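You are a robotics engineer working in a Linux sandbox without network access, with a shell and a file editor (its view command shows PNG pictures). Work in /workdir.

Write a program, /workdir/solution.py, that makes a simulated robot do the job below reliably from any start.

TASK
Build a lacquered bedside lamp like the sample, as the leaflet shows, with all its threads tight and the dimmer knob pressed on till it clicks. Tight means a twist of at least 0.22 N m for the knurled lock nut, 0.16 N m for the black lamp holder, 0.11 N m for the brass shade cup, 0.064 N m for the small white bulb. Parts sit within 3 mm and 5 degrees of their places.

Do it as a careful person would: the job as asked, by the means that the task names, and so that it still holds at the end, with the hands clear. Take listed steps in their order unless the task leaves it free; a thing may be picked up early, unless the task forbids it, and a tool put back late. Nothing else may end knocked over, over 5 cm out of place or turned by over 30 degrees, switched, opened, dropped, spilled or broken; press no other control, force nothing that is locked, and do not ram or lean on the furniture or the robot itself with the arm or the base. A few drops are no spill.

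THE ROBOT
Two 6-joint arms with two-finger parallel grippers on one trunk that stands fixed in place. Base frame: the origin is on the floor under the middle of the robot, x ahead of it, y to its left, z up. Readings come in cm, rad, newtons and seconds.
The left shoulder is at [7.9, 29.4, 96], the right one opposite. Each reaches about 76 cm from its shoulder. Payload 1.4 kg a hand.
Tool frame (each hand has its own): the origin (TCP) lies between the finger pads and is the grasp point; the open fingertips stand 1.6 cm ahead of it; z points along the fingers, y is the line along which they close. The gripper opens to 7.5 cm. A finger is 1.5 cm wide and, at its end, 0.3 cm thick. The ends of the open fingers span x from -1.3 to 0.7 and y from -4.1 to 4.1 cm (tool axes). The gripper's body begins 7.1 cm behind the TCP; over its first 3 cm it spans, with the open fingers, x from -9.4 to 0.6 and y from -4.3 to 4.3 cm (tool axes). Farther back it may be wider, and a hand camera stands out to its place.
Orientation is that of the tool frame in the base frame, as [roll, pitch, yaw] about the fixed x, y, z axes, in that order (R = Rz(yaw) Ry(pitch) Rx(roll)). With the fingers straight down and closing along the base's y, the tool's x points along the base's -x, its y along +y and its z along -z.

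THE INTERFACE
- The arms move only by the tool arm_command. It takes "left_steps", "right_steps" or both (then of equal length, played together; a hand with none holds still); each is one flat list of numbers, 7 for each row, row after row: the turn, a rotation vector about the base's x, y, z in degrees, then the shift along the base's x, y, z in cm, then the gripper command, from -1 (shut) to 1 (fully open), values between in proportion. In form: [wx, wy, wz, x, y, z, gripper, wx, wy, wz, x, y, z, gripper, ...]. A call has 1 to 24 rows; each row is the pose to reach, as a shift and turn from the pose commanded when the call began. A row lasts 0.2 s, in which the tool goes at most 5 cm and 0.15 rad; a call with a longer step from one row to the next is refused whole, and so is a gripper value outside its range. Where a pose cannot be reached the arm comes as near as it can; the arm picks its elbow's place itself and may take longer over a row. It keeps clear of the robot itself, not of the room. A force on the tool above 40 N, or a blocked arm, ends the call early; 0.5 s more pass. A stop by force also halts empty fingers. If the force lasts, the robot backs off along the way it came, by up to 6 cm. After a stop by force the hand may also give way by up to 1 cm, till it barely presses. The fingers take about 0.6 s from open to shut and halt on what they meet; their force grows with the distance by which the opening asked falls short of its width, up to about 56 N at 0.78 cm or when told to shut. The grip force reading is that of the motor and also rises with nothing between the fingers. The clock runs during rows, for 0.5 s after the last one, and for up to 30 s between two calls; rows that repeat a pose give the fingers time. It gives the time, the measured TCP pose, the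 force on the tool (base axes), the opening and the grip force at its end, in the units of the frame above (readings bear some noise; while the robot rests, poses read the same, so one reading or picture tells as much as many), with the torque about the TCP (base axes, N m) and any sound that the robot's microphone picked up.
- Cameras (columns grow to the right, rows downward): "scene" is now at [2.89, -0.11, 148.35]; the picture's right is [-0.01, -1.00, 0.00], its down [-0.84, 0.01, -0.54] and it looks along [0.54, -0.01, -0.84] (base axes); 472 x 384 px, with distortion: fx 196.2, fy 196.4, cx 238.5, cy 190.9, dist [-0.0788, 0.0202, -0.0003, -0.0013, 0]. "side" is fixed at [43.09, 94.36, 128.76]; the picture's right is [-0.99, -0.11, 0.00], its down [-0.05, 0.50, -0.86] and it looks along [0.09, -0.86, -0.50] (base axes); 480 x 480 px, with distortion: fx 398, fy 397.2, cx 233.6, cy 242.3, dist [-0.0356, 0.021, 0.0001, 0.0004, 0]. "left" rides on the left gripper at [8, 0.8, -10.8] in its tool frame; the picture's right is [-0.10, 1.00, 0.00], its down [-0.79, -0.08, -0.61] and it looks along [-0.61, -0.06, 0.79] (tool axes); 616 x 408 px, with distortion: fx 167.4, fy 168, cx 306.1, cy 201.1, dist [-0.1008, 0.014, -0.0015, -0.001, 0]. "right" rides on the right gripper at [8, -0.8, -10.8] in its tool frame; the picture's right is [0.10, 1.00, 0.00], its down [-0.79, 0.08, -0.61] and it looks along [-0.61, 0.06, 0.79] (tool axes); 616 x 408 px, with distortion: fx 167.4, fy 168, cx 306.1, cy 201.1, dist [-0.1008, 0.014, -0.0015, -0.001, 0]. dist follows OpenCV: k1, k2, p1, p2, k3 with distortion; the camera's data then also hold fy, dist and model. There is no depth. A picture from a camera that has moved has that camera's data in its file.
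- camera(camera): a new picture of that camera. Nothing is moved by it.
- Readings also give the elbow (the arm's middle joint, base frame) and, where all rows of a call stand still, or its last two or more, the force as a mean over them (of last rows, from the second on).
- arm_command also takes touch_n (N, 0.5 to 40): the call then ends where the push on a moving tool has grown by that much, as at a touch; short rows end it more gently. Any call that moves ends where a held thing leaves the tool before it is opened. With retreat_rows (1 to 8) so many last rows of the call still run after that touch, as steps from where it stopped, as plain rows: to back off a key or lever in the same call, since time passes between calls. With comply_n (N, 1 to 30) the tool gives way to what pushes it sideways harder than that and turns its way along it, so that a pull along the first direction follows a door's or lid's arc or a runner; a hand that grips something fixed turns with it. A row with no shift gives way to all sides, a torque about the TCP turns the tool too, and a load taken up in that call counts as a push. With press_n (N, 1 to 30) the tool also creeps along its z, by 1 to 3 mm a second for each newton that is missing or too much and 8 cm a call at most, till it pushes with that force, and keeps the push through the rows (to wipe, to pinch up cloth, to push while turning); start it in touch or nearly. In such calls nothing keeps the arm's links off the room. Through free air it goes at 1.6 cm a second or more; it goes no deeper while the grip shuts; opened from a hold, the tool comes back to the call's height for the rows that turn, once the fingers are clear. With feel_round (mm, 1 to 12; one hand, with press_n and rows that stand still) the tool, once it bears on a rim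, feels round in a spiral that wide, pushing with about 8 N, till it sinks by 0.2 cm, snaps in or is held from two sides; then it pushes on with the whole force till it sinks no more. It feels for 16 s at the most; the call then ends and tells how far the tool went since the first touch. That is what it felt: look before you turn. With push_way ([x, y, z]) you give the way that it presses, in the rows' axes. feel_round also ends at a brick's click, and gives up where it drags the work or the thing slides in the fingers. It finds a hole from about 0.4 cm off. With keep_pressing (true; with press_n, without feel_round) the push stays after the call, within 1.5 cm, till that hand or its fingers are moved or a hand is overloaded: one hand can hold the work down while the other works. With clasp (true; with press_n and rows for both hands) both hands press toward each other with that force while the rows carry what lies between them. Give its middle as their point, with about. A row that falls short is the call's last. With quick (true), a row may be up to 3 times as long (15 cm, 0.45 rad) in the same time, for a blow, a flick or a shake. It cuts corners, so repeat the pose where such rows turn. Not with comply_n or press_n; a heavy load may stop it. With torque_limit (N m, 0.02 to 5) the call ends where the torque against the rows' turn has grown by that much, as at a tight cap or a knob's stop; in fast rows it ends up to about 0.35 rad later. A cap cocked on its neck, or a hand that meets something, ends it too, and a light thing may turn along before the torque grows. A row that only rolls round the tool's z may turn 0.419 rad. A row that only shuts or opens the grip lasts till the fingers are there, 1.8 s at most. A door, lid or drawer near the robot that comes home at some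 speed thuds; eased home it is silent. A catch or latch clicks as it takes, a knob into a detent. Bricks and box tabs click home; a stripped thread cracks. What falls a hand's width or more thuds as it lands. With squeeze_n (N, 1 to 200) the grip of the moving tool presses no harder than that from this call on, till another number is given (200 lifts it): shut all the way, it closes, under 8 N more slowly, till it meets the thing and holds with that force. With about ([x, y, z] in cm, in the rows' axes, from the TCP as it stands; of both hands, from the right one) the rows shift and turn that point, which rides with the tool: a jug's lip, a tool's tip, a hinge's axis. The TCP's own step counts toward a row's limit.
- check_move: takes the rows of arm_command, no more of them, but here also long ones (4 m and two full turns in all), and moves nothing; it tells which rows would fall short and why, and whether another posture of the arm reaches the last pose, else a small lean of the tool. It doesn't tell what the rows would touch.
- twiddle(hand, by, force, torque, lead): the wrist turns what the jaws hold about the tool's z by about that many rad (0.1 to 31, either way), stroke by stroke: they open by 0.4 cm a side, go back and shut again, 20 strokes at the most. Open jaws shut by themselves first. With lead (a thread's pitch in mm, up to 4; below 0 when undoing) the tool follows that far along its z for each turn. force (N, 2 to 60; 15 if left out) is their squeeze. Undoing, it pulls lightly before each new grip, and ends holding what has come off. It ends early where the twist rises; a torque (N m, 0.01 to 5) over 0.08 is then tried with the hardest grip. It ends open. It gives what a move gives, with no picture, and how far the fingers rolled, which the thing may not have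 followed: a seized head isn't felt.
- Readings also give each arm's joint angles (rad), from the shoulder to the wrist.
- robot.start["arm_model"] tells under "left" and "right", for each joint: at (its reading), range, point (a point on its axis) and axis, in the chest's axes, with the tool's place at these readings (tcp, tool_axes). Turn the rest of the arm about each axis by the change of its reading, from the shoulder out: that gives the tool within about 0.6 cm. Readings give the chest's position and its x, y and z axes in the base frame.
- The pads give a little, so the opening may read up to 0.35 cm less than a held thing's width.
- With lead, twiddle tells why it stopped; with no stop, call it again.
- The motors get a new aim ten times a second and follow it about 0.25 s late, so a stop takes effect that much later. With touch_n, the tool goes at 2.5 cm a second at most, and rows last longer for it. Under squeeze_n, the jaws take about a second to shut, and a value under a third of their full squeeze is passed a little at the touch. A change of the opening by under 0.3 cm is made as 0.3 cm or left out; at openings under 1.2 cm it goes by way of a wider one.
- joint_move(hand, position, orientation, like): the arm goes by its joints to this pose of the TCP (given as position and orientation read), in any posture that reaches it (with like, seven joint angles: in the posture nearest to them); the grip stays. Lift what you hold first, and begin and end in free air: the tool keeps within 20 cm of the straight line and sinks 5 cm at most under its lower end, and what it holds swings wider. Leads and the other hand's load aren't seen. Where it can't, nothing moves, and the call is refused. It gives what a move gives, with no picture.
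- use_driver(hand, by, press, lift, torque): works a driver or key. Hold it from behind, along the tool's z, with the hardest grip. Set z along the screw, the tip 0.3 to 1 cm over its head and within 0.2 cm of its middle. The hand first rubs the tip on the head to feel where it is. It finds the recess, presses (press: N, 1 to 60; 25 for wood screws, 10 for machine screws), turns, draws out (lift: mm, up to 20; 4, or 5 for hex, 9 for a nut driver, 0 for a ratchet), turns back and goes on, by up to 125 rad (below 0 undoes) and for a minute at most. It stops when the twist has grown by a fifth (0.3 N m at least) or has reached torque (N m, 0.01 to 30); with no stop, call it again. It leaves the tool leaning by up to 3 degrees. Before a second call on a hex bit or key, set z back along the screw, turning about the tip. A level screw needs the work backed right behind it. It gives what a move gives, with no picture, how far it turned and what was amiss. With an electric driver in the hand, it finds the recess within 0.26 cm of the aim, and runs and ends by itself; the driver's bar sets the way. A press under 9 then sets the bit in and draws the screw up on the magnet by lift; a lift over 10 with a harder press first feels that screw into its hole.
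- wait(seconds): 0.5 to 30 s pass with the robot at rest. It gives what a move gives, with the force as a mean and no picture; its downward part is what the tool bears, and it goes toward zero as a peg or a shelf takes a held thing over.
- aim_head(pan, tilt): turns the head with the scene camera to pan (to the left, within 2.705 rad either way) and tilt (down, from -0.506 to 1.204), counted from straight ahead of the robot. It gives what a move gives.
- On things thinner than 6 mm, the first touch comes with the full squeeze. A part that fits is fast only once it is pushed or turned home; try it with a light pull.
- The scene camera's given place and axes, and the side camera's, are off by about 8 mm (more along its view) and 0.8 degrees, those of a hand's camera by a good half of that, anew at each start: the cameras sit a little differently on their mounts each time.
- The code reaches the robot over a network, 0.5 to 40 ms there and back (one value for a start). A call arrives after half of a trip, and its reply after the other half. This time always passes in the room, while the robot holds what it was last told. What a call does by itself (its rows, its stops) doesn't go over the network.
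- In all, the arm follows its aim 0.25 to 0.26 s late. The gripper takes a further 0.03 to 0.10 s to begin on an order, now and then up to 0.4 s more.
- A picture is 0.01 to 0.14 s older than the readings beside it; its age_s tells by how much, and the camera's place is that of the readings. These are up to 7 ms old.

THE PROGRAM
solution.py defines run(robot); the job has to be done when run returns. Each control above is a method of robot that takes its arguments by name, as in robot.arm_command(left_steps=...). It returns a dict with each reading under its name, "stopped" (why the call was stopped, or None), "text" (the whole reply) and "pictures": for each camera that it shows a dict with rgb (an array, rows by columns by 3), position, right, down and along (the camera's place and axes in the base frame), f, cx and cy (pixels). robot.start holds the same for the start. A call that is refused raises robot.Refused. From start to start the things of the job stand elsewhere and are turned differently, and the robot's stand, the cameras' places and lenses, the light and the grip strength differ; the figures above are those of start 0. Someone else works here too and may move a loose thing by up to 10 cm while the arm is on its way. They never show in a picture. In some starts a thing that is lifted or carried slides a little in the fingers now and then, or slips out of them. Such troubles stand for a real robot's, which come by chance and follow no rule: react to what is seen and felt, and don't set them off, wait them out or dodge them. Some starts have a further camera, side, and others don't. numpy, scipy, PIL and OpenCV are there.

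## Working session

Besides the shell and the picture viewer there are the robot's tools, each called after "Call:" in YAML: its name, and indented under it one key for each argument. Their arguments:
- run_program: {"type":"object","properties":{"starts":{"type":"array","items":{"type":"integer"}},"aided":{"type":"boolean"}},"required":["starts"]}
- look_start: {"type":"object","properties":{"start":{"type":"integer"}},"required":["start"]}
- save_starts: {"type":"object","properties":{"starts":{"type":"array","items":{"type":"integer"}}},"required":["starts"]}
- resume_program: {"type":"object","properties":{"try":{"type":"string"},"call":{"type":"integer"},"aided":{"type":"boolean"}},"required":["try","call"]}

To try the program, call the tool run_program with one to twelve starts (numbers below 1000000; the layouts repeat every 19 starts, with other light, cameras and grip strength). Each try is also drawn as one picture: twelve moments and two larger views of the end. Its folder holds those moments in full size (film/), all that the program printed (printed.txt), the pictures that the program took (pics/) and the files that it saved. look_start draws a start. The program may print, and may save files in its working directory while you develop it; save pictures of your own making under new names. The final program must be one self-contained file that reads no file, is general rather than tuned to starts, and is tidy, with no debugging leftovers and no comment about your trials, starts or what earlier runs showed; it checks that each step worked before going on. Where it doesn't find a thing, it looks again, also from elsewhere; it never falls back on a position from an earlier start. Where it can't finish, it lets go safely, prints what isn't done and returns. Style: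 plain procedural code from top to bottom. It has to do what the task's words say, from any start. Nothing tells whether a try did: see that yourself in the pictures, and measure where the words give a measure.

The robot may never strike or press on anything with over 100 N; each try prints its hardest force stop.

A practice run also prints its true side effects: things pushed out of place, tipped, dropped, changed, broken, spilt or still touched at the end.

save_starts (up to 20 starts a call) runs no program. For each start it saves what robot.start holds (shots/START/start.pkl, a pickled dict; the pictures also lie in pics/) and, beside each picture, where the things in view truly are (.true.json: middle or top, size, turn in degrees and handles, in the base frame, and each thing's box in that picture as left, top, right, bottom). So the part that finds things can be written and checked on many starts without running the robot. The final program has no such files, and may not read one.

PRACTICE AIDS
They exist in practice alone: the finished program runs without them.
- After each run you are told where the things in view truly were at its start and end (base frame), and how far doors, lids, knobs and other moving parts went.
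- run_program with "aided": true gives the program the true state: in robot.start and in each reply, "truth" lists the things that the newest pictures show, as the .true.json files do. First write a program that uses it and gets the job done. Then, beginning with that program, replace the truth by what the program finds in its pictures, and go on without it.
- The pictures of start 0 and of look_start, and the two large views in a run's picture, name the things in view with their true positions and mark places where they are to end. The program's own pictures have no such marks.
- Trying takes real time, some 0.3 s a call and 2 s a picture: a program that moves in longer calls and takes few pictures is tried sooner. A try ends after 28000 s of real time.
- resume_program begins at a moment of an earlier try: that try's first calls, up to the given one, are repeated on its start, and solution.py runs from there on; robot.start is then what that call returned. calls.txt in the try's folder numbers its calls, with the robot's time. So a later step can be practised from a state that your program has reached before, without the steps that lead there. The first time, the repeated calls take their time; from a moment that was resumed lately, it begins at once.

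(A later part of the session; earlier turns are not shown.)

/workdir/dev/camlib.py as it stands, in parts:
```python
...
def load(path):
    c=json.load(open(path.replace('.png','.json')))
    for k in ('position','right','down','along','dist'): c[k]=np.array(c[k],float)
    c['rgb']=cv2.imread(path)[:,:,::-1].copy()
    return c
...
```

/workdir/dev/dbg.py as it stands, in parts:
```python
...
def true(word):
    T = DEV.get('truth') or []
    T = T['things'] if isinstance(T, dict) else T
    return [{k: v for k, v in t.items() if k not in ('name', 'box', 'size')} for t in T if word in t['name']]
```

```bash
cd /workdir && cat src/40_moves.py
```

```text
# ---------------------------------------------------------------- moving the arms

class Trouble(Exception):
    """A step has not gone as it should."""


def send(hand, commands, **options):
    """Plays a list of motor commands."""
    arm = ARM[hand]
    rows, last = [], arm["command"]
    for q in commands:
        before, after = chain(hand, last)[0], chain(hand, q)[0]
        count = int(max(np.linalg.norm(after[:3, 3] - before[:3, 3]) / 4.6,
                        np.linalg.norm(turn_of(after[:3, :3] @ before[:3, :3].T)) / 0.14)) + 1
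        rows += list(np.linspace(last, q, count + 1)[1:])
        last = q
    for batch in np.array_split(rows, (len(rows) + 23) // 24):
        origin, steps = chain(hand, arm["command"])[0], []
        for q in batch:
            pose = chain(hand, q)[0]
            steps += [*np.degrees(turn_of(pose[:3, :3] @ origin[:3, :3].T)), *(pose[:3, 3] - origin[:3, 3]), arm["grip"]]
        reply = STATE["robot"].arm_command(**{hand + "_steps": [float(value) for value in steps]}, **options)
        read(reply)
        arm["command"] = batch[-1]
        if reply["stopped"] or "out of reach" in reply["text"]:
            hold_still(hand)
            raise Trouble(reply["stopped"] or f"the {hand} arm fell short of its place")


def hold_still(hand):
    """After a call that ended early: sees to it that the commanded pose is the one that the arm is in."""
    arm, reply = ARM[hand], STATE["reply"]
    arm["command"] = arm["motor"]
    if "now the measured one" not in reply["text"]:
        read(STATE["robot"].joint_move(hand=hand, position=list(reply[hand + "_position"]),
                                       orientation=list(reply[hand + "_orientation"]), like=list(reply[hand + "_joint angles"])))


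def lead(hand, step):
    """By how much the commands have to lead the joints for them to move that way against their friction."""
    forward, backward = ARM[hand]["friction"]
    return np.where(step > 0, forward, -backward)


def follow(hand, path, rest=1, **options):
    """Takes the arm along a list of motor angles."""
    arm = ARM[hand]
    last, commands = arm["motor"], [arm["command"]]
    for q in path:
        moving = np.abs(q - last) > 0.0008
        commands.append(np.where(moving, q + lead(hand, q - last), commands[-1]))
        last = np.where(moving, q, last)
    send(hand, commands[1:] + commands[-1:] * rest, **options)


def eased(count):
    return (1 - np.cos(np.arange(1, count + 1) * np.pi / count)) / 2


def row_count(before, after, pace):
    distance, angle = np.linalg.norm(after[:3, 3] - before[:3, 3]), np.linalg.norm(turn_of(after[:3, :3] @ before[:3, :3].T))
    return int(max(distance / 2.8, angle / 0.08) / pace) + 3


def sweep(hand, a, b):
    """A smooth path from one posture to another."""
    count = max(row_count(chain(hand, a)[0], chain(hand, b)[0], 1.0), int(np.abs(b - a).max() / 0.08) + 3)
    return a + eased(count)[:, None] * (b - a)


def path_through(hand, poses, seed):
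    """The motor angles for a list of tool frames, or None if one is out of reach."""
    path = [seed]
    for pose in poses:
        path.append(reach(hand, pose, path[-1], 0.025))
        if path[-1] is None:
            return None
    return path[1:]


def glide(hand, goal, pace=0.5):
    """Takes the tool to a frame along a straight line."""
    start = tool_now(hand)
    shift, twist = goal[:3, 3] - start[:3, 3], turn_of(goal[:3, :3] @ start[:3, :3].T)
    poses = [frame(start[:3, 3] + share * shift, turn(share * twist) @ start[:3, :3])
             for share in eased(row_count(start, goal, pace))]
    path = path_through(hand, poses, ARM[hand]["motor"])
    if path is None:
        raise Trouble(f"the {hand} arm cannot reach along the line")
    follow(hand, path)


def relax(hand):
    """Commands the posture that the arm is in, so that friction holds it and it does not creep."""
    send(hand, [ARM[hand]["motor"]])


def settle(hand, point, goal, across, upright, tries=14):
    """Brings a point that rides with the tool near enough to the goal, with as few joints as will do.

    Joints jump when they break loose, so for a small step a joint backs off and comes again. Friction holds the others."""
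    arm, scale = ARM[hand], 1 / np.array([across, across, upright])
    for _ in range(tries):
        place = apply(tool_now(hand), point)
        error = (goal - place) * scale
        log("    settle", goal - place, (arm["command"] - arm["motor"]) * 1000, level=2)  #D
        if max(np.hypot(*error[:2]), abs(error[2])) < 1:
            return True
        _, axes, points = chain(hand, arm["motor"])
        levers = np.cross(axes, place - points) * scale
        for joints in ([3], [4], [3, 4], [1], [1, 3], [1, 4], [1, 3, 4]):
            step = np.zeros(6)
            step[joints] = np.linalg.lstsq(levers[joints].T, error, rcond=None)[0]
            if np.linalg.norm(error - step @ levers) < 0.7:
                break
        moving, small = step != 0, (step != 0) & (np.abs(step) < 0.5 * FRICTION)
        way, target = np.where(small, 1, np.sign(step)), arm["motor"] + step
        command = target + moving * lead(hand, way)
        back = np.where(small, target + 1.9 * lead(hand, -way), arm["motor"])
        send(hand, [back, back] * int(small.any()) + [(back + 3 * command) / 4, command, command])
        lag = np.clip(way * (command - arm["motor"]), 0.5 * FRICTION, 1.8 * FRICTION)
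        for k in joints:
            arm["friction"][int(way[k] < 0), k] += 0.3 * (lag[k] - arm["friction"][int(way[k] < 0), k])
    return False


def sink(hand, depth):
    """Lowers the tool by the shoulder alone, which bears only lightly on whatever is in the way."""
    arm = ARM[hand]
    tool, axes, points = chain(hand, arm["motor"])
    step = -depth / np.cross(axes[1], tool[:3, 3] - points[1])[2] * np.eye(6)[1]
    command = arm["motor"] + lead(hand, step) * np.eye(6)[1]
    send(hand, [command + share * step for share in (0, 0.4, 0.8, 1, 1)])


def wiggle(hand, size):
    """Circles the wrist's commands, so that a thing that bears lightly on a rim slides about on it."""
    arm = ARM[hand]
    middle = arm["command"] + [0, 0, 0, 0.012, 0, 0]
    circle = [middle + size * min(1, 0.4 + angle / 8) * np.array([0, 0, 0, 0.045 * np.sin(angle), 0.033 * np.cos(angle), 0])
              for angle in np.arange(0, 13, np.pi / 3)]
    send(hand, circle + [arm["command"]])


def grip_for(width):
    return float(np.clip(width / 3.75 - 1, -1, 1))


def set_jaws(hand, width, **options):
    """Opens or shuts the fingers to a width."""
    arm = ARM[hand]
    if np.abs(arm["command"] - arm["motor"]).max() > 0.005:
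        relax(hand)
    arm["grip"] = grip_for(width)
    send(hand, [arm["command"]] * 2, **options)


# ---------------------------------------------------------------- keeping clear

def spread(corners, count):
    """Points along all lines between the corners."""
    a, b = np.triu_indices(len(corners), 1)
    return np.vstack([corners, *np.linspace(corners[a], corners[b], count + 2)[1:-1]])


def hand_points(hand, width):
    """Points all over a hand and what it holds, in the tool frame."""
    pieces = [spread(piece, 4) for piece in fingers(width)] + [spread(piece, 2) for piece in BODY]
    for thing in placed_things():
        if thing["on"] == hand:
            pieces += [apply(pose_of(thing), cloud[::4]) for cloud in clouds(thing["kind"])]
    return np.vstack(pieces)


def obstacles(leave_out=()):
    """Everything that stands on the table, as upright cylinders: x, y, radius, and the heights of top and bottom."""
    result = list(STATE.get("clutter", []))
    for thing in placed_things():
        if thing["on"] not in HANDS and thing["name"] not in leave_out:
            for cloud in clouds(thing["kind"]):
                points = apply(room_pose(thing)[0], cloud)
                middle = points[:, :2].mean(0)
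                result.append([*middle, np.linalg.norm(points[:, :2] - middle, axis=1).max(), points[:, 2].max(), TABLE])
    return np.array(result).reshape(-1, 5)


def arm_cylinders(hand):
    """Upright cylinders that hold an arm."""
    tool, _, joints = chain(hand, ARM[hand]["motor"] + value(hand + " offset"), stand_of(hand))
    places = np.vstack([apply(tool, [[0, 0, 0], [-2, 0, -4], [-4.5, 0, -8], [8.9, 0, -12]]), joints[4:], np.linspace(joints[1], joints[3], 8),
                        np.linspace(joints[2], joints[3], 5)])
    radii = np.r_[4, 5, 5.5, 2.5, np.full(len(places) - 4, 5.0)]
    return np.c_[places[:, :2], radii, places[:, 2] + radii, places[:, 2] - radii]


def other(hand):
    return HANDS[hand == "left"]


def clearance(hand, q, points, cylinders, floor=TABLE):
    """How far an arm in this posture keeps from the cylinders and the table."""
    tool, _, joints = chain(hand, q + value(hand + " offset"), stand_of(hand))
    spine = np.vstack([np.linspace(joints[k], joints[k + 1], count) for k, count in ((2, 8), (3, 3), (4, 3))])
    places = np.vstack([apply(tool, points), spine])
    thickness = np.r_[np.zeros(len(points)), np.full(len(spine), 4.5)]
    beside = np.hypot(places[:, :1] - cylinders[:, 0], places[:, 1:2] - cylinders[:, 1]) - cylinders[:, 2]
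    beyond = np.maximum(places[:, 2:] - cylinders[:, 3], cylinders[:, 4] - places[:, 2:])
    gaps = np.minimum(np.maximum(beside, beyond).min(1, initial=99), places[:, 2] - floor)
    return (gaps - thickness).min()


def find_way(hand, goal, room):
    """Postures from the present one to the goal with a clear way between them, or None."""
    arm, cylinders = ARM[hand], np.vstack([obstacles(), arm_cylinders(other(hand))])
    start, points = arm["motor"], hand_points(hand, max(arm["width"], 3.75 * (arm["grip"] + 1)))
    ends = [(chain(hand, q)[0][:3, 3], clearance(hand, q, points, cylinders) - 0.3) for q in (start, goal)]

    def is_clear(a, b):
        for q in np.linspace(a, b, int(np.abs(b - a).max() / 0.035) + 3)[1:-1]:
            place = chain(hand, q)[0][:3, 3]
            if clearance(hand, q, points, cylinders) < min(room, *(gap + 0.2 * np.linalg.norm(place - end) for end, gap in ends)):
                return False
        return True

    if is_clear(start, goal):
        return [start, goal]
    chance, (low, high) = np.random.default_rng(0), arm["range"].T
    scatter = chance.uniform(0.1, 0.7, (600, 1)) * chance.normal(size=(600, 6)) * [0.5, 1, 1, 0.7, 0.3, 0.1]
    vias = np.clip(start + chance.uniform(size=(600, 1)) * (goal - start) + scatter, low + [0.1, 0.1, 0.5, 0.1, 0.5, 0.1], high - 0.1)
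    for via in sorted(vias, key=lambda q: np.linalg.norm(q - start) + np.linalg.norm(q - goal)):
        if chain(hand, via)[0][0, 3] > 20 and clearance(hand, via, points, cylinders) > room and is_clear(via, goal) and is_clear(start, via):
            log("    via", chain(hand, via)[0][:3, 3], level=2)  #D
            return [start, via, goal]
    return None


def arms_gap(hand, goal):
    return clearance(hand, goal, hand_points(hand, 7.5), arm_cylinders(other(hand)), 0)


def travel(hand, goal, room=3.0):
    """Takes an arm to a posture along a clear way; for the working arm the other one makes room."""
    if goal is None:
        raise Trouble(f"the {hand} arm cannot reach its place")
    way = find_way(hand, goal, room) if arms_gap(hand, goal) > 1 else None
    if way is None and hand == STATE["busy"]:
        park(other(hand))
    way = way or find_way(hand, goal, room) or find_way(hand, goal, 1.0)
    if way is None:
        raise Trouble(f"the {hand} arm finds no clear way")
    follow(hand, [q for a, b in zip(way, way[1:]) for q in sweep(hand, a, b)])


def shoulder_bearing(hand, point):
    """The heading from an arm's shoulder to a point, in degrees."""
    offset = point[:2] - apply(ARM[hand]["chest"], ARM[hand]["point"][0])[:2]
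    return np.degrees(np.arctan2(offset[1], offset[0]))


def posture_for(hand, goal):
    """Motor angles for a tool frame with the elbow up, or None."""
    return reach(hand, goal, np.array([-np.radians(shoulder_bearing(hand, goal[:3, 3])), 0.9, 1.3, 0.5, 1.57, 0]))


def side_pose(hand, x, y, z, tilt, heading):
    """A tool frame as given for the left hand, mirrored for the right one."""
    side = 1 if hand == "left" else -1
    return hand_pose([x, y * side, z], tilt, heading * side)


def parking_posture(hand):
    return posture_for(hand, side_pose(hand, 22, 42, 99, 10, -15))


def is_parked(hand):
    return np.abs(parking_posture(hand) - ARM[hand]["motor"]).max() < 0.15


def park(hand):
    if not is_parked(hand):
        travel(hand, parking_posture(hand))
```

```bash
cd /workdir && cat src/50_job.py; cat dev/dbg.py dev/m1.py dev/m2.py dev/build.py
```

```text
# ---------------------------------------------------------------- looking

VIEWS = [(36, 40, 97, 5, 5), (46, 36, 97, 20, -15), (46, 20, 98, 40, 15), (42, 9, 97, 20, -10), (33, 14, 97, 0, -45),
         (46, 28, 99, 45, -40), (22, 42, 99, 10, -15)]


def photograph(camera):
    return develop(STATE["robot"].camera(camera=camera)["pictures"][camera], camera)


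def look(*cameras, reaches=(4, 2.5, 1.5)):
    """Takes pictures and fits the belief to them."""
    forget_wobbles()
    pictures = [photograph(camera) for camera in cameras]
    adjust(pictures, reaches)
    keep_pictures(pictures)  #D
    return pictures


def survey():
    """Looks over the whole table with all cameras."""
    for hand in HANDS:
        park(hand)
    forget_wobbles()
    pictures = [photograph("scene")]
    for hand in HANDS:
        ARM[hand]["grip"] = 1.0
        for view in VIEWS:
            goal = posture_for(hand, side_pose(hand, *view))
            if goal is not None and clearance(hand, goal, hand_points(hand, 7.5), obstacles()) > 2.5:
                travel(hand, goal)
                pictures.append(photograph(hand))
    (second_sight if STATE["calibrated"] else first_sight)(pictures)
    keep_pictures(pictures[:1], pictures)  #D


# ---------------------------------------------------------------- picking up

# For each kind: the width between the fingers, and the height over its foot of the fingertips' lowest corner.
GRIPS = {"cone": (5.6, 0.13), "disc": (4.7, 0.13), "red bead": (4.0, 0.35), "green bead": (4.0, 0.35), "blue bead": (4.0, 0.35),
         "spacer": (2.5, 0.13), "vase": (5.3, 0.6), "neck": (3.6, 0.13), "nut": (2.9, 0.13), "holder": (3.0, 0.3),
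         "cup": (5.6, 0.3), "shade": (4.9, 3.5), "crown": (5.5, 0.5), "knob": (1.9, 0.25)}
ROD_TOP = 19.5


def grip_pose(foot, height, tilt, heading):
    """The tool frame whose fingertips' lowest corner is at that height over the foot of an upright thing, a little past its axis."""
    ahead = 0.1 * np.array([np.cos(np.radians(heading)), np.sin(np.radians(heading)), 0])
    return hand_pose(foot + height * UP + ahead, tilt, heading) @ frame([-0.7, 0, -1.6]) @ frame([0.55 * np.exp(-tilt / 15), 0, 0])


def raised(pose, height):
    return frame(height * UP) @ pose


def rod_point(height):
    return apply(room_pose(first("base"))[0], height * UP)


def plan_grip(thing, liked_tilt):
    """The hand, tilt and heading with which a thing can best be taken and brought over the rod."""
    width, height = GRIPS[thing["kind"]]
    foot, cylinders = room_pose(thing)[0][:3, 3], obstacles([thing["name"]])
    options = []
    for hand in HANDS:
        points = hand_points(hand, min(width + 1.8, 7.5))
        for tilt in range(20, 58, 3):
            over = rod_point(ROD_TOP + 1.5)
            top = posture_for(hand, grip_pose(over, height, tilt, shoulder_bearing(hand, over)))
            for swing in (0, -15, 15, -30, 30, -45, 45, -60, 60) if top is not None else ():
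                heading = shoulder_bearing(hand, foot) + swing
                pose = grip_pose(foot, height, tilt, heading)
                low, high = posture_for(hand, pose), posture_for(hand, raised(pose, 4))
                if low is None or high is None:
                    if swing == 0:
                        break
                    continue
                gap = min(clearance(hand, low, points, cylinders, 0), apply(pose, BODY[2])[:, 2].min() - TABLE)
                cost = (abs(tilt - liked_tilt) / 10 + abs(swing) / 40 + 4 * max(0, 1.2 - gap)
                        + sum(5 * max(0, 0.8 - q[2]) for q in (high, top)) + (hand != STATE.get("busy")) * 0.3)
                if gap > 0.25:
                    options.append((cost, hand, tilt, heading))
    if not options:
        raise Trouble(f"no hand can take the {thing['kind']}")
    log("  plan", thing["name"], min(options))  #D
    return min(options)[1:]


def come_down(hand, goal):
    """Brings the tool from just above onto a point near the table, along the shoulder's arc."""
    tool, axes, points = chain(hand, ARM[hand]["motor"])
    arc = np.cross(axes[1], tool[:3, 3] - points[1])
    settle(hand, np.zeros(3), goal + 0.7 * arc / arc[2], 0.2, 0.3)
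    return settle(hand, np.zeros(3), goal, 0.17, 0.15)


def pick(thing, liked_tilt=40, squeeze=20):
    """Takes an upright thing from the table; gives the hand and its tilt."""
    width, height = GRIPS[thing["kind"]]
    hand, tilt, heading = plan_grip(thing, liked_tilt)
    STATE["busy"] = hand

    def aim():
        return grip_pose(room_pose(thing)[0][:3, 3], height, tilt, heading)

    ARM[hand]["grip"] = grip_for(width + 1.8)
    travel(hand, posture_for(hand, raised(aim(), height_of(thing["kind"]) - height + 2.5)))
    loosen(thing["name"], [0.1, 0.1, 0, 0, 0, 0])
    picture, = look(hand)
    log("  hover", picture["match"].get(thing["name"]), value(thing["name"])[:2], shows_colour([picture], thing))  #D
    if fit_of([picture], thing) < 0.25 or shows_colour([picture], thing) < 0.25:
        raise Trouble(f"the {thing['kind']} is not where it was")
    glide(hand, raised(aim(), 0.7))
    picture, = look(hand)
    log("  low", picture["match"].get(thing["name"]), value(thing["name"])[:2])  #D
    left = come_down(hand, aim()[:3, 3])
    set_jaws(hand, 0, squeeze_n=squeeze)
    held = np.linalg.inv(tool_now(hand)) @ room_pose(thing)[0]
    log("  gripped", left, ARM[hand]["width"], STATE["reply"][hand + "_gripper_force"], held[:3, 3])  #D
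    held[1, 3] = 0
    if abs(ARM[hand]["width"] - width - 0.05) > 0.45:
        raise Trouble(f"the fingers did not shut on the {thing['kind']}")
    put(thing, held, [0.1, 0.05, 0.1, 0.005, 0.01, 0.005], hand)
    glide(hand, raised(tool_now(hand), 4))
    picture, = look(hand)
    log("  lifted", picture["match"].get(thing["name"]), ARM[hand]["width"], value(thing["name"]))  #D
    return hand, tilt


# ---------------------------------------------------------------- putting on the rod

def carrying_pose(thing, foot, heading):
    """The tool frame that holds the thing upright with its foot there."""
    held = pose_of(thing)
    axis = held[:3, 2]
    pose = hand_pose([0, 0, 0], np.degrees(np.arctan2(-axis[0], -axis[2])), heading)
    pose[:3, 3] = foot - pose[:3, :3] @ held[:3, 3]
    return pose


def level_way(heading):
    return np.array([np.cos(np.radians(heading)), np.sin(np.radians(heading)), 0])


def watch(hand, height):
    """Brings a hand to where its camera sees both the lamp's base and that height over it, from its own side."""
    point = rod_point(height)
    for back, swing in ((10, 15), (12, 15), (14, 0), (18, 0)):
        heading = shoulder_bearing(hand, point) + (swing if hand == "right" else -swing)
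        goal = posture_for(hand, hand_pose(point - back * level_way(heading) + 1.5 * UP, 40, heading))
        if goal is not None and arms_gap(hand, goal) > 1.5:
            log("    watch", back, swing, arms_gap(hand, goal), level=2)  #D
            break
    if goal is None or np.abs(goal - ARM[hand]["motor"]).max() > 0.08:
        ARM[hand]["grip"] = 1.0
        travel(hand, goal)
        relax(hand)


def line_up(hand, thing, height, offset):
    """Brings the held thing's axis over the lamp's, just above that height, by the pictures of both hands."""
    for _ in range(3):
        relax(hand)
        loosen(thing["name"], [0.05, 0.03, 0.05, 0, 0.003, 0])
        loosen(first("base")["name"], [0.03, 0.03, 0, 0, 0, 0])
        pictures = look(*HANDS)
        foot, goal = pose_of(thing)[:3, 3], rod_point(height + 0.7) + offset
        miss = np.linalg.norm((goal - room_pose(thing)[0][:3, 3])[:2])
        log("  over", *[p["match"].get(t["name"]) for p in pictures for t in (thing, first("base"))], value(thing["name"]), rod_point(0), miss)  #D
        if settle(hand, foot, goal, 0.05, 0.35) and miss < 0.4:
            return


def set_over(hand, thing, height, depth):
    """Lines the held thing up and lowers it till its foot is that deep under the height; tries round about if it is held up."""
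    for attempt in range(9):
        line_up(hand, thing, height, 0.09 * np.sqrt(attempt) * level_way(137.5 * attempt))
        sink(hand, room_pose(thing)[0][2, 3] - rod_point(height - depth - 0.5)[2])
        for size in (0.8, 1.0, None):
            sunk = rod_point(height) - room_pose(thing)[0][:3, 3]
            log("  sunk", sunk, (ARM[hand]["command"] - ARM[hand]["motor"])[1] * 1000)  #D
            if sunk[2] > depth and np.hypot(*sunk[:2]) < 0.6:
                if DEV.get("wiggle") and size == 0.8: wiggle(hand, 0.8); wiggle(hand, 1.0)  #D
                return
            if size:
                wiggle(hand, size)
        sink(hand, -0.7 - sunk[2])
    raise Trouble(f"the {thing['kind']} does not go into its place")


def carry_over(hand, thing, height):
    """Carries the held thing to just above that height on the lamp's axis, and has the other hand watch."""
    heading = shoulder_bearing(hand, rod_point(0))
    travel(hand, posture_for(hand, carrying_pose(thing, rod_point(height + 2.0), heading)))
    glide(hand, carrying_pose(thing, rod_point(height + 0.7), heading))
    watch(other(hand), min(height, ROD_TOP + 3))


def thread_on(hand, tilt, thing, level):
    """Slips the held thing over the rod and lets it go as near to its level as the fingers allow."""
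    carry_over(hand, thing, ROD_TOP)
    set_over(hand, thing, ROD_TOP, 0.33)
    lowest = max(level + 0.15, ROD_TOP - (7.1 / np.cos(np.radians(tilt)) - 1.5))
    glide(hand, raised(tool_now(hand), rod_point(lowest)[2] - room_pose(thing)[0][2, 3]), 0.35)
    set_jaws(hand, min(GRIPS[thing["kind"]][0] + 1.5, 7.5))
    put(thing, frame(level * UP), [0.04, 0.04, 0.15, 0, 0, 0], "base")
    glide(hand, tool_now(hand) @ frame([0, 0, -6]))
    loosen(first("base")["name"], [0.05, 0.05, 0, 0, 0, 0])
    picture, = look(other(hand))
    log("  placed", picture["match"].get(thing["name"]), value(thing["name"])[:3], rod_point(0), shows_colour([picture], thing))  #D


def recover(thing):
    """After trouble: gets the hands clear and looks at everything anew."""
    for hand in HANDS:
        if thing["on"] == hand:
            if ARM[hand]["width"] > 1.5: raise RuntimeError("still held")  #D
            lose(thing)
        if ARM[hand]["grip"] < -0.9:
            set_jaws(hand, 7.5)
    survey()


def build_stack():
    level = 2.5
    for thing in THINGS[:len(STACK)]:
        for attempt in range(4):
            if thing["on"] == "base":
                break
            try:
                if thing["anchor"] is None:
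                    raise RuntimeError(f"the {thing['kind']} is not to be seen")
                hand, tilt = pick(thing)
                thread_on(hand, tilt, thing, level)
                checkpoint(thing["name"])  #D
            except Trouble as trouble:
                log("TROUBLE", thing["name"], trouble, STATE["reply"]["t"], [tool_now(h)[:3, 3] for h in HANDS if thing["on"] == h], level=0)  #D
                recover(thing)
                log("   then", thing["anchor"] is not None and room_pose(thing)[0][:3, 3], true(thing["kind"].split()[-1]), level=0)  #D
        level += THICKNESS[thing["kind"]]


THICKNESS = {"cone": 1.8, "disc": 0.9, "green bead": 1.8, "red bead": 1.8, "blue bead": 1.8, "spacer": 0.8, "vase": 3.2, "neck": 1.4}


import pickle, time, glob, os
np.set_printoptions(precision=2, suppress=True, linewidth=220)
LOG = []
DEV = dict(calls=0, level=1, shots=0, t0=time.time(), full=open('full.txt', 'w'))
def log(*a, level=1):
    a = [tuple(round(float(y), 2) if isinstance(y, (float, np.floating)) else y for y in x) if isinstance(x, tuple) else round(float(x), 2) if isinstance(x, (float, np.floating)) else x for x in a]
    print(DEV['calls'], *a, file=DEV['full'], flush=True)
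    if level <= DEV['level']: print(*a)
def wrap(robot):
    class W:
        start = robot.start
        Refused = robot.Refused
        def __getattr__(self, name):
            def f(**kw):
                r = getattr(robot, name)(**kw)
                DEV['calls'] += 1
                if r.get('truth'): DEV['truth'] = r['truth']
                LOG.append((DEV['calls'], name, kw, {k: v for k, v in r.items() if k not in ('pictures', 'text')}, {h: ARM[h]['command'] for h in ARM}))
                extra = [l for l in r['text'].split('\n') if l and not l.startswith(('left_', 'right_', 'chest', 'head', 't:', 'taken', 'left joints', 'right joints'))]
                if extra: log('   >>', DEV['calls'], name, extra)
                return r
            return f
    return W()
def overlay(p, scale=2):
    im = cv2.resize((p['colours']*190).clip(0,255).astype(np.uint8), None, fx=scale, fy=scale, interpolation=cv2.INTER_CUBIC)
    ls = [l for t in placed_things() for l in outlines(p, t['kind'], room_pose(t, p['tools'])[0])]
    if p['camera'] in HANDS: ls += [outline(p, apply(p['tools'][p['camera']][0], f)) for f in fingers(p[p['camera']]['width'])]
    for l in ls:
        if l:
            for u in l[1]: cv2.circle(im, tuple(((u+.5)*scale-.5).round().astype(int).tolist()), int(scale>2), (0,255,255), -1)
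    return im[::-1, ::-1] if p['camera'] in HANDS else im
def keep_pictures(shown, pictures=None):
    pictures = pictures or shown
    for p in shown:
        cv2.imwrite(f"o{DEV['calls']:04d}{p['camera'][0]}.jpg", overlay(p)[:, :, ::-1], [cv2.IMWRITE_JPEG_QUALITY, 90])
    if DEV.get('save'):
        pickle.dump(([{k: v for k, v in p.items() if k not in ('colours', 'known', 'gaps')} for p in pictures], ARM, BELIEF, THINGS, {k: v for k, v in STATE.items() if k not in ('robot', 'sites')}), open(f"p{DEV['calls']:04d}.pkl", 'wb'))
def checkpoint(tag):
    log('== checkpoint', tag, 'call', DEV['calls'], 't', STATE['reply']['t'], 'real', round(time.time() - DEV['t0']))
    pickle.dump((ARM, BELIEF, THINGS, {k: v for k, v in STATE.items() if k not in ('robot', 'sites')}), open(f"ck{DEV['calls']}.pkl", 'wb'))
def restore(robot, run, call):
    a, b, t, s = pickle.load(open(f'/workdir/runs/{run}/ck{call}.pkl', 'rb'))
    ARM.update(a); BELIEF.update(b); THINGS[:] = t; STATE.update(s); STATE['robot'] = robot; DEV['calls'] = call
def dump():
    pickle.dump(LOG, open('log.pkl', 'wb'))
def true(word):
    T = DEV.get('truth') or []
    T = T['things'] if isinstance(T, dict) else T
    return [{k: v for k, v in t.items() if k not in ('name', 'box', 'size')} for t in T if word in t['name']]
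def run(robot):
    robot = wrap(robot); DEV['save'] = True; DEV['level'] = 0; DEV['wiggle'] = True
    set_up_arms(robot); reset_belief()
    try:
        survey(); checkpoint('survey')
        log('missing', [t['kind'] for t in THINGS if t['anchor'] is None], np.array(STATE['clutter']).reshape(-1,5)[:,:3].round(1).tolist())
        build_stack()
    except RuntimeError as e: print(e)
    finally:
        dump()
def swing(hand, foot, height, tilt, a, b, drop=0.0, pace=9.0):
    n = int(abs(b-a)/pace*1.5)+3
    poses=[grip_pose(foot-drop*s*UP, height, tilt, a+s*(b-a)) for s in eased(n)]
    path=path_through(hand,poses,ARM[hand]['motor'])
    follow(hand,path)
def run(robot):
    robot = wrap(robot); DEV['save'] = True; DEV['level']=1
    restore(robot, '015_start0', 390)
    try:
        nut=first('nut')
        hand,tilt=pick(nut,45)
        carry_over(hand,nut,ROD_TOP)
        line_up(hand,nut,ROD_TOP,0)
        checkpoint('nut over')
        for k in range(2):
            sink(hand, room_pose(nut)[0][2, 3] - rod_point(ROD_TOP-1.0)[2])
            look(other(hand))
            log('sunk',rod_point(ROD_TOP)-room_pose(nut)[0][:3,3],(ARM[hand]["command"] - ARM[hand]["motor"])[1] * 1000,true('nut'))
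        checkpoint('nut down')
        hd=shoulder_bearing(hand,rod_point(0))
        z=room_pose(nut)[0][2,3]
        T=tool_now(hand); c=rod_point(0)
        path=path_through(hand,[raised(turn_about(c,-np.radians(50)*s*UP)@T,-.4) for s in eased(12)],ARM[hand]['motor'])
        follow(hand,path); look(other(hand))
        log('turned',rod_point(ROD_TOP)-room_pose(nut)[0][:3,3],true('nut'),STATE['reply'][hand+'_wrist_torque'])
        set_jaws(hand,4.5); look(other(hand)); log(true('nut'))
        checkpoint('released')
    finally:
        dump()
"""python3 dev/build.py [main.py] : dev build with that main; without: the final build"""
import sys, glob, re
src=''.join(open(f).read() for f in sorted(glob.glob('/workdir/src/*.py')))
if len(sys.argv)>1:
    src+=open('/workdir/dev/dbg.py').read()+'\n'+open(sys.argv[1]).read()
else:
    src=''.join(l for l in src.splitlines(True) if not l.rstrip().endswith('#D'))
compile(src,'solution.py','exec')
open('/workdir/solution.py','w').write(src)
```

```bash
cd /workdir && ls runs | tail -20; ls runs/017_start0 | head -20; for s in 2 3; do echo == $s; grep -v "settle\|via\|watch" runs/017_start$s/full.txt | tail -25 | cut -c1-260; done
```

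```text
009_start3
009_start4
009_start5
009_start6
009_start7
009_start8
009_start9
010_start0
011_start0
012_start0
013_start0
014_start0
015_start0
016_start0
017_start0
017_start2
017_start3
017_start5
017_start6
017_start7
calls.txt
ck115.pkl
ck142.pkl
ck183.pkl
ck211.pkl
ck242.pkl
ck270.pkl
ck304.pkl
ck31.pkl
ck331.pkl
ck60.pkl
ck85.pkl
film
film.png
full.txt
log.pkl
o0031s.jpg
o0033l.jpg
o0035l.jpg
o0041l.jpg
== 2
31 == checkpoint survey call 31 t 48.4 real 141
31 missing [] [[82.2, 12.3, 2.4], [76.7, 24.4, 1.2], [67.3, -42.0, 2.9], [37.7, -33.1, 1.9], [73.3, -51.5, 1.2], [39.0, -33.5, 3.4], [36.0, -61.4, 1.5], [31.3, -61.8, 1.4], [79.7, -53.3, 0.7], [72.2, -50.4, 0.8], [82.3, 13.0, 3.0], [77.6, 24.7, 1.9], [73.1, 34
31   plan cone 0 (0.4, 'left', 41, -44.45)
33   hover (0.79, 36) [0.02 0.03] 0.92
35   low (0.78, 31) [0.02 0.04]
39   gripped True 5.66 16.4 [ 0.91 -0.11  1.51]
41   lifted (0.83, 16) 5.66 [ 0.03  0.01  0.02 -0.   -0.   -0.  ]
48   over (0.52, 28) (0.91, 20) (0.53, 23) (0.83, 35) [-0.01  0.01  0.1  -0.   -0.    0.  ] [50.07 -0.2  74.  ] 0.17
54   sunk [ 0.04 -0.03  0.64] 19.15
59    >> 59 arm_command ['heard: thud']
61   placed None [0. 0. 0.] [50.07 -0.2  74.  ] 0.99
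61 == checkpoint cone 0 call 61 t 126.9 real 201
61   plan disc 1 (2.41, 'left', 41, -46.53)
63   hover (0.77, 36) [0.08 0.09] 1.0
65   low (0.77, 36) [0.07 0.09]
70   gripped True 4.59 16.8 [0.76 0.01 1.6 ]
71    >> 71 arm_command ['stopped in row 6 (left hand): the held thing left the tool; the commanded pose is now the measured one']
71 TROUBLE disc 1 stopped in row 6 (left hand): the held thing left the tool; the commanded pose is now the measured one 143.6 [array([34.39, 37.28, 79.77])]
== 3
114 == checkpoint green bead 2 call 114 t 217.0 real 301
114   plan spacer 3 (0.68, 'left', 41, -24.37)
116   hover (0.83, 36) [0.05 0.  ] 1.0
118   low (0.73, 36) [0.04 0.  ]
123   gripped True 2.49 17.8 [ 0.73 -0.11  1.55]
125   lifted (0.81, 10) 2.49 [ 0.06  0.02  0.05  0.   -0.   -0.  ]
126    >> 126 arm_command ['stopped in row 7 (left hand): the held thing left the tool; the commanded pose is now the measured one']
126 TROUBLE spacer 3 stopped in row 7 (left hand): the held thing left the tool; the commanded pose is now the measured one 236.4 [array([46.66, 11.08, 89.17])]
158    then [43.78 13.39 74.  ] [{'centre': [44.8, 13.5, 74.4], 'yaw': -167.0, 'tilt': 180, 'foot_top_z': [74.0, 74.8]}, {'centre': [37.4, 10.9, 74.4], 'yaw': 76.0, 'tilt': 0, 'foot_top_z': [74.0, 74.8]}]
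158   plan spacer 3 (1.14, 'left', 41, -8.74)
161   hover (0.78, 27) [ 0.   -0.01] 1.0
163   low (0.63, 23) [-0.01 -0.01]
167   gripped True 2.49 15.5 [ 0.95 -0.06  1.65]
169   lifted (0.89, 10) 2.49 [ 0.01  0.    0.   -0.    0.    0.  ]
176   over (0.32, 19) (0.87, 18) (0.76, 24) (0.87, 31) [-0.05  0.03  0.06  0.    0.   -0.  ] [48.95 -0.14 74.  ] 0.1
181   sunk [ 0.07 -0.06  0.66] 19.05
188   placed None [0. 0. 0.] [48.96 -0.17 74.  ] 0.95
188 == checkpoint spacer 3 call 188 t 347.0 real 423
188   plan vase 4 (0.1, 'left', 41, -44.24)
190   hover (0.58, 36) [ 0.09 -0.06] 0.82
192   low (0.51, 32) [ 0.09 -0.06]
196   gripped True 5.37 16.0 [1.29 0.   1.89]
198   lifted (0.7, 18) 5.37 [-0.02  0.03 -0.01  0.   -0.   -0.  ]
199    >> 199 arm_command ['stopped in row 8 (left hand): the held thing left the tool; the commanded pose is now the measured one']
199 TROUBLE vase 4 stopped in row 8 (left hand): the held thing left the tool; the commanded pose is now the measured one 365.5 [array([40.55,  3.3 , 94.38])]
```

```bash
cd /workdir && grep -v "settle\|via\|watch" runs/017_start6/full.txt | head -80 | cut -c1-330
```

```text
31 == checkpoint survey call 31 t 51.5 real 140
31 missing [] [[72.8, 28.3, 1.1], [74.9, 15.4, 4.4], [47.4, 4.0, 4.1], [32.4, -28.6, 3.3], [46.4, 5.6, 2.0], [81.6, 14.9, 0.8], [76.1, 46.6, 0.8], [74.6, 38.6, 0.9], [73.8, 28.6, 1.8], [73.2, -54.8, 1.3], [75.0, 15.4, 4.6], [66.7, -49.7, 0.8], [65.0, -44.7, 3.4], [49.6, -28.2, 2.5], [47.3, 3.8, 4.3], [38.6, 19.7, 0.8], [32.5, -7
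31   plan cone 0 (0.4, 'left', 41, -43.48)
34   hover (0.82, 36) [0.01 0.02] 0.97
36   low (0.75, 36) [0.02 0.02]
40   gripped True 5.42 19.3 [ 0.89 -0.1   1.62]
42   lifted (0.53, 19) 5.42 [-0.02  0.03  0.02  0.    0.   -0.  ]
49   over (0.46, 25) (0.83, 18) (0.38, 23) (0.92, 35) [-0.12  0.06  0.14  0.    0.   -0.  ] [43.7   4.81 74.  ] 0.08
51   sunk [ 0.08 -0.02  0.77] 17.73
58   placed None [0. 0. 0.] [43.71  4.8  74.  ] 0.97
58 == checkpoint cone 0 call 58 t 125.0 real 194
58   plan disc 1 (0.4, 'right', 41, 63.64)
61   hover (0.71, 36) [0.04 0.01] 0.95
63   low (0.64, 36) [ 0.04 -0.  ]
70   gripped True 4.67 18.3 [0.63 0.09 1.67]
72   lifted (0.51, 20) 4.67 [-0.   -0.03 -0.   -0.   -0.    0.  ]
79   over (0.39, 21) (0.9, 34) (0.69, 23) (0.82, 20) [-0.07 -0.04  0.03 -0.   -0.01  0.  ] [43.71  4.82 74.  ] 0.26
88   sunk [-0.    0.07  0.09] 35.13
89   sunk [0.01 0.09 0.8 ] 20.59
94   placed None [0. 0. 0.] [43.71  4.84 74.  ] 1.0
94 == checkpoint disc 1 call 94 t 184.4 real 248
94   plan green bead 2 (0.4, 'left', 41, -16.45)
96   hover (0.66, 36) [ 0.04 -0.01] 0.78
98   low (0.46, 36) [0.04 0.01]
102   gripped True 4.05 19.0 [1.01 0.04 1.85]
104   lifted (0.64, 27) 4.05 [-0.02  0.02 -0.01  0.    0.   -0.  ]
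112   over (0.27, 20) (0.9, 18) (0.42, 20) (0.87, 31) [ 0.03  0.02 -0.01  0.    0.   -0.  ] [43.72  4.82 74.  ] 0.22
119   sunk [ 0.04 -0.    0.56] 22.94
126   placed (0.88, 9) [ 0.01 -0.01  0.01] [43.74  4.79 74.  ] 0.69
126 == checkpoint green bead 2 call 126 t 239.4 real 310
126   plan spacer 3 (0.1, 'left', 41, -0.51)
128   hover (0.92, 36) [-0.03  0.06] 1.0
130   low (0.83, 36) [-0.03  0.03]
134   gripped True 2.45 17.5 [ 0.78 -0.06  1.62]
136   lifted (0.83, 22) 2.45 [ 0.    0.02  0.    0.   -0.   -0.  ]
141   over (0.45, 17) (0.86, 18) (0.53, 15) (0.9, 31) [-0.04  0.02  0.08  0.   -0.   -0.  ] [43.73  4.79 74.  ] 0.1
143   sunk [ 0.04 -0.01  0.63] 20.28
150   placed None [0. 0. 0.] [43.73  4.78 74.  ] 0.95
150 == checkpoint spacer 3 call 150 t 277.4 real 363
150   plan vase 4 (0.1, 'left', 41, -19.41)
152   hover (0.65, 36) [0.07 0.01] 0.79
154   low (0.6, 36) [0.07 0.01]
158   gripped True 5.47 16.7 [1.04 0.02 1.97]
160   lifted (0.68, 24) 5.47 [ 0.02  0.02  0.01 -0.    0.    0.  ]
165   over (0.59, 25) (0.92, 18) (0.33, 22) (0.85, 31) [-0.08  0.03  0.04 -0.    0.    0.  ] [43.75  4.78 74.  ] 0.19
167   sunk [ 0.02 -0.01  0.79] 15.93
174   placed (0.91, 24) [-0.01  0.01 -0.06] [43.73  4.76 74.  ] 0.49
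174 == checkpoint vase 4 call 174 t 315.2 real 418
174   plan spacer 5 (0.1, 'left', 41, 40.76)
176   hover (0.9, 36) [-0.1  -0.06] 1.0
177    >> 177 arm_command ["left hand out of reach, approached as far as the arm can: row 2 (row 2: the arm would meet the robot's body; short by 0.3 cm and 0.0 rad)"]
178 TROUBLE spacer 5 the left arm fell short of its place 323.7 []
206    then [28.89 49.7  74.  ] [{'centre': [29.8, 49.8, 74.4], 'yaw': 106.0, 'tilt': 0, 'foot_top_z': [74.0, 74.8]}, {'centre': [44.9, 5.1, 81.4], 'yaw': -3.0, 'tilt': 0, 'foot_top_z': [81.0, 81.8]}]
206   plan spacer 5 (0.1, 'left', 41, 40.73)
208    >> 208 arm_command ["left hand out of reach, approached as far as the arm can: row 4 (row 4: the arm would meet the robot's body; short by 0.4 cm and 0.035 rad)"]
209 TROUBLE spacer 5 the left arm fell short of its place 383.0 []
235    then [28.92 49.72 74.  ] [{'centre': [29.8, 49.8, 74.4], 'yaw': 106.0, 'tilt': 0, 'foot_top_z': [74.0, 74.8]}, {'centre': [44.9, 5.1, 81.4], 'yaw': -3.0, 'tilt': 0, 'foot_top_z': [81.0, 81.8]}]
235   plan spacer 5 (0.1, 'left', 41, 40.72)
237    >> 237 arm_command ["left hand out of reach, approached as far as the arm can: row 4 (row 4: the arm would meet the robot's body; short by 0.4 cm and 0.035 rad)"]
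238 TROUBLE spacer 5 the left arm fell short of its place 436.7 []
264    then [28.92 49.73 74.  ] [{'centre': [29.8, 49.8, 74.4], 'yaw': 106.0, 'tilt': 0, 'foot_top_z': [74.0, 74.8]}, {'centre': [44.9, 5.1, 81.4], 'yaw': -3.0, 'tilt': 0, 'foot_top_z': [81.0, 81.8]}]
264   plan spacer 5 (0.1, 'left', 41, 40.74)
266    >> 266 arm_command ["left hand out of reach, approached as far as the arm can: row 4 (row 4: the arm would meet the robot's body; short by 0.4 cm and 0.035 rad)"]
267 TROUBLE spacer 5 the left arm fell short of its place 490.5 []
293    then [28.94 49.72 74.  ] [{'centre': [29.8, 49.8, 74.4], 'yaw': 106.0, 'tilt': 0, 'foot_top_z': [74.0, 74.8]}, {'centre': [44.9, 5.1, 81.4], 'yaw': -3.0, 'tilt': 0, 'foot_top_z': [81.0, 81.8]}]
293   plan red bead 6 (0.1, 'left', 41, 7.69)
295   hover (0.69, 36) [0.06 0.01] 0.86
297   low (0.55, 36) [0.06 0.01]
301   gripped True 4.05 18.4 [ 1.01 -0.06  1.85]
303   lifted (0.72, 22) 4.05 [-0.01  0.03 -0.    0.    0.   -0.  ]
310   over (0.4, 22) (0.89, 13) (0.47, 20) (0.83, 31) [-0.    0.02  0.04 -0.    0.    0.  ] [43.7  4.8 74. ] 0.13
312   sunk [ 0.06 -0.05  0.66] 22.21
319   placed (0.24, 17) [-0. -0.  0.] [43.72  4.77 74.  ] 0.65
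319 == checkpoint red bead 6 call 319 t 582.0 real 656
319   plan disc 7 (1.25, 'left', 35, -32.56)
320    >> 320 arm_command ["left hand out of reach, approached as far as the arm can: row 14 (row 14: the arm would meet the robot's body; short by 1.0 cm and 0.0 rad)"]
```

View /workdir/start0/pics/000_scene.png

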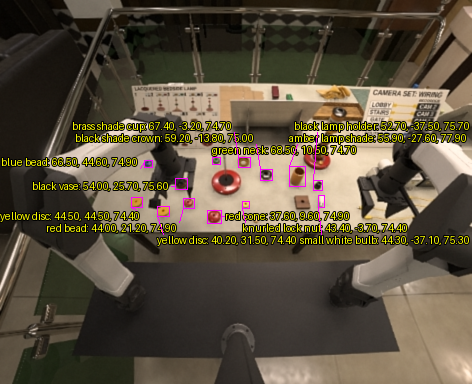

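```bash
cd /workdir && ls v pics shots | head -60; cat dev/closeups.py; ls runs; cat runs/017_start0/printed.txt | tail -30 | cut -c1-600
```

```text
pics:

shots:
0
1
10
11
12
13
14
15
16
17
18
2
3
4
5
6
7
8
9

v:
all0.png
all12.png
all16.png
all4.png
all8.png
left.png
m.png
right.png
scene.png
side.png
import sys; sys.path.insert(0,'dev')
from camlib import *
T=truth(0); P=pickle.load(open('dev/p004.pkl','rb'))
T+= [dict(name='knob',centre=[35.8,-7.7,74.6])]
rows=[];seen=set()
for t in T:
    if t['name'] in seen: continue
    seen.add(t['name'])
    C=np.array(t['centre']);cand=[]
    for c in P:
        d=C-c['position'];D=np.linalg.norm(d);cs=d@c['along']/D
        if cs<0.4: continue
        uv=project(c,C)[0]
        if not(25<uv[0]<590 and 20<uv[1]<390) or (uv[1]>170 and 180<uv[0]<440): continue
        cand.append((D*cs,np.degrees(np.arcsin(-d[2]/D)),c))
    cand.sort(key=lambda a:a[0]);cand=cand[:8]
    pick=[cand[0],min(cand[1:],key=lambda a:a[1]),max(cand[1:],key=lambda a:a[1])]
    ims=[]
    for D,el,c in pick:
        v=virt(c,C,4.2,190).copy();cv2.putText(v,'%s %d'%(t['name'][:12],el),(2,12),0,0.45,(255,0,255));ims.append(v)
    rows.append(np.hstack(ims))
W=np.vstack([np.hstack(rows[i:i+3]) for i in range(0,15,3)])
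cv2.imwrite('v/m.png',W[:,:,::-1])
002_start0
003_start0
004_start0
005_start0
006_start0
007_start1
008_start0
009_start1
009_start10
009_start11
009_start12
009_start2
009_start3
009_start4
009_start5
009_start6
009_start7
009_start8
009_start9
010_start0
011_start0
012_start0
013_start0
014_start0
015_start0
016_start0
017_start0
017_start2
017_start3
017_start5
017_start6
017_start7
```

```bash
cd /workdir && python3 -c "
import json
d=json.load(open('shots/0/pics/000_side.true.json')) if __import__('os').path.exists('shots/0/pics/000_side.true.json') else None
import glob
print(glob.glob('shots/0/*'), glob.glob('shots/0/pics/*'))
T=d if isinstance(d,list) else d.get('things',d)
for t in T: print(t)
"; cat dev/off.py
```

```text
['shots/0/start.pkl', 'shots/0/pics'] ['shots/0/pics/000_scene.png', 'shots/0/pics/000_left.json', 'shots/0/pics/000_left.png', 'shots/0/pics/000_side.true.json', 'shots/0/pics/000_scene.json', 'shots/0/pics/000_scene.true.json', 'shots/0/pics/000_right.true.json', 'shots/0/pics/000_right.png', 'shots/0/pics/000_left.true.json', 'shots/0/pics/000_side.json', 'shots/0/pics/000_right.json', 'shots/0/pics/000_side.png']
{'name': 'red cone', 'centre': [37.6, 9.6, 74.9], 'size': [5.8, 5.5, 1.8], 'yaw': 43.0, 'tilt': 0, 'foot_top_z': [74.0, 75.8], 'box': [278, 256, 302, 272]}
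{'name': 'yellow disc', 'centre': [44.5, 44.5, 74.4], 'size': [4.9, 4.7, 0.9], 'yaw': -46.0, 'tilt': 0, 'foot_top_z': [74.0, 74.9], 'box': [239, 357, 267, 381]}
{'name': 'green bead', 'centre': [68.5, 36.2, 74.9], 'size': [4.2, 4.0, 1.8], 'yaw': -47.0, 'tilt': 0, 'foot_top_z': [74.0, 75.8], 'box': [125, 315, 147, 333]}
{'name': 'brass spacer', 'centre': [56.9, 34.2, 74.4], 'size': [2.6, 2.5, 0.8], 'yaw': 66.0, 'tilt': 0, 'foot_top_z': [74.0, 74.8], 'box': [188, 319, 202, 330]}
{'name': 'black vase', 'centre': [54.0, 25.7, 75.6], 'size': [5.6, 5.3, 3.2], 'yaw': -28.0, 'tilt': 0, 'foot_top_z': [74.0, 77.2], 'box': [202, 285, 229, 306]}
{'name': 'brass spacer', 'centre': [52.7, 41.0, 74.4], 'size': [2.6, 2.5, 0.8], 'yaw': 56.0, 'tilt': 0, 'foot_top_z': [74.0, 74.8], 'box': [203, 344, 218, 357]}
{'name': 'red bead', 'centre': [44.0, 21.2, 74.9], 'size': [4.2, 4.0, 1.8], 'yaw': -10.0, 'tilt': 0, 'foot_top_z': [74.0, 75.8], 'box': [253, 281, 271, 295]}
{'name': 'yellow disc', 'centre': [40.2, 31.5, 74.4], 'size': [4.9, 4.7, 0.9], 'yaw': -21.0, 'tilt': 0, 'foot_top_z': [74.0, 74.9], 'box': [266, 312, 291, 331]}
{'name': 'blue bead', 'centre': [66.5, 44.6, 74.9], 'size': [4.2, 4.0, 1.8], 'yaw': -105.0, 'tilt': 0, 'foot_top_z': [74.0, 75.8], 'box': [120, 346, 144, 366]}
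{'name': 'green neck', 'centre': [68.5, 10.5, 74.7], 'size': [3.8, 3.6, 1.4], 'yaw': 16.0, 'tilt': 0, 'foot_top_z': [74.0, 75.4], 'box': [160, 252, 176, 263]}
{'name': 'amber lamp shade', 'centre': [55.9, -27.6, 77.9], 'size': [5.2, 4.9, 7.8], 'yaw': -107.0, 'tilt': 0, 'foot_top_z': [74.0, 81.8], 'box': [225, 176, 241, 204]}
{'name': 'black shade crown', 'centre': [59.2, -13.8, 75.0], 'size': [5.8, 5.5, 2.1], 'yaw': 63.0, 'tilt': 0, 'foot_top_z': [74.0, 76.1], 'box': [208, 210, 227, 222]}
{'name': 'knurled lock nut', 'centre': [43.4, -3.7, 74.4], 'size': [3.0, 2.9, 0.9], 'yaw': 81.0, 'tilt': 0, 'foot_top_z': [74.0, 74.9], 'box': [263, 233, 274, 241]}
{'name': 'black lamp holder', 'centre': [52.7, -37.5, 75.7], 'size': [3.2, 3.0, 3.4], 'yaw': 28.0, 'tilt': 0, 'foot_top_z': [74.0, 77.4], 'box': [241, 180, 250, 192]}
{'name': 'brass shade cup', 'centre': [67.4, -3.2, 74.7], 'size': [5.9, 5.6, 1.4], 'yaw': -7.0, 'tilt': 0, 'foot_top_z': [74.0, 75.4], 'box': [173, 225, 194, 239]}
{'name': 'small white bulb', 'centre': [44.3, -37.1, 75.3], 'size': [2.7, 2.7, 5.6], 'yaw': -118.0, 'tilt': 88, 'foot_top_z': [73.7, 76.9], 'box': [261, 184, 277, 192]}
"""offline harness: loads src/*.py, replays pictures of a logged run"""
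import sys, glob, pickle, json, time
sys.path.insert(0,'/workdir/dev')
for f in sorted(glob.glob('/workdir/src/*.py')): exec(compile(open(f).read(),f,'exec'),globals())
from camlib import truth
from PIL import Image
np.set_printoptions(precision=3,suppress=True,linewidth=220)
class Fake:
    pass
def survey_pictures(s):
    L=pickle.load(open(glob.glob(f'/workdir/runs/00[89]_start{s}')[0]+'/log.pkl','rb'))
    r=Fake(); r.start=L['start']; ARM.clear(); THINGS.clear(); STATE.clear(); STATE['calibrated']=False
    set_up_arms(r); reset_belief(); pics=[]
    for name,kw,rep in L['log']:
        if name=='camera': pics.append(develop(rep['pictures'][kw['camera']],kw['camera']))
        else: read(rep)
    return pics
def tile(ims,cols,out='/workdir/v/m.png'):
    h=max(i.shape[0] for i in ims);w=max(i.shape[1] for i in ims)
    W=np.zeros((h*((len(ims)+cols-1)//cols),w*cols,3),np.uint8)
    for k,i in enumerate(ims): W[k//cols*h:k//cols*h+i.shape[0],k%cols*w:k%cols*w+i.shape[1]]=i
    Image.fromarray(W).save(out)
COL=dict(red=(255,0,0),yellow=(255,255,0),green=(0,255,0),blue=(0,0,255),black=(255,0,255),white=(0,255,255))
def kind_of(n):
    for k in KINDS:
        if k in n and not (k=='shade' and 'amber' not in n): return k
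def check(s):
    P=[];Q=[];bad=[]
    for T in truth(s):
        k=kind_of(T['name']);c=np.array(T['centre'][:2])
        cand=[apply(pose_of(t),[0,0,2.8*(k=='bulb')])[:2] for t in placed_things() if t['kind']==k]
        d=[np.linalg.norm(p-c) for p in cand]
        if not d or min(d)>3: bad.append(k);continue
        P.append(cand[np.argmin(d)]);Q.append(c)
    P=np.array(P);Q=np.array(Q);A=np.c_[np.tile(np.eye(2),(len(P),1)),((P-P.mean(0))[:,::-1]*[-1,1]).ravel(),(P-P.mean(0)).ravel()]
    x=np.linalg.lstsq(A,(Q-P).ravel(),rcond=None)[0];e=(Q-P).ravel()-A@x
    return bad+[t['kind'] for t in THINGS if t['anchor'] is None],x,np.abs(e).max().round(2),e.std().round(3)
def draw(p,scale=1):
    im=cv2.resize((p['colours']*190).clip(0,255).astype(np.uint8),None,fx=scale,fy=scale,interpolation=cv2.INTER_CUBIC)
    ls=[l for t in placed_things() for l in outlines(p,t['kind'],room_pose(t,p["tools"])[0])]
    if p['camera'] in HANDS: ls+=[outline(p,apply(p['tools'][p['camera']][0],f)) for f in fingers(p[p['camera']]['width'])]
    for l in ls:
        if l:
            for u in l[1]: cv2.circle(im,tuple(((u+.5)*scale-.5).round().astype(int).tolist()),int(scale>2),(0,255,255),-1)
    return im[::-1,::-1] if p['camera'] in HANDS else im
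def load_state(f):
    """loads pNNNN.pkl: returns pictures, restores the state"""
    pics,a,b,t,s=pickle.load(open(f,'rb'))
    ARM.clear();ARM.update(a);BELIEF.update(b);THINGS[:]=t;STATE.update(s)
    for p in pics: p['colours']=p['rgb'].astype(np.float32)/ARM.get(p['camera'],STATE)['white']
    return pics
def rect(p,P,half=2.5,n=300,marks=(),gain=190,grid=False):
    """upright view of the plane through P facing the camera; marks: list of 3D point arrays"""
    C=p['pose'][:3,3];d=P-C;D=np.linalg.norm(d);d=d/D
    r=np.cross(d,[0,0,1]);r/=np.linalg.norm(r);u=np.cross(d,r)
    g=np.linspace(-half,half,n);X,Y=np.meshgrid(g,g)
    uv=project(p,P+X[...,None]*r+Y[...,None]*u).astype(np.float32)
    im=(cv2.remap(p['colours'],uv[...,0],uv[...,1],cv2.INTER_CUBIC)*gain).clip(0,255).astype(np.uint8)
    for M in marks:
        M=np.atleast_2d(M);V=(M-C)*(D/((M-C)@d))[:,None]+C-P
        for x,y in zip(V@r,V@u): cv2.circle(im,(int(round((x/half+1)*(n-1)/2)),int(round((y/half+1)*(n-1)/2))),1,(0,255,255),-1)
    return im
def marks_of(p,t):
    return [l[0] for l in outlines(p,t['kind'],room_pose(t,p['tools'])[0]) if l]
def log(*a,level=1): print(*a)
```

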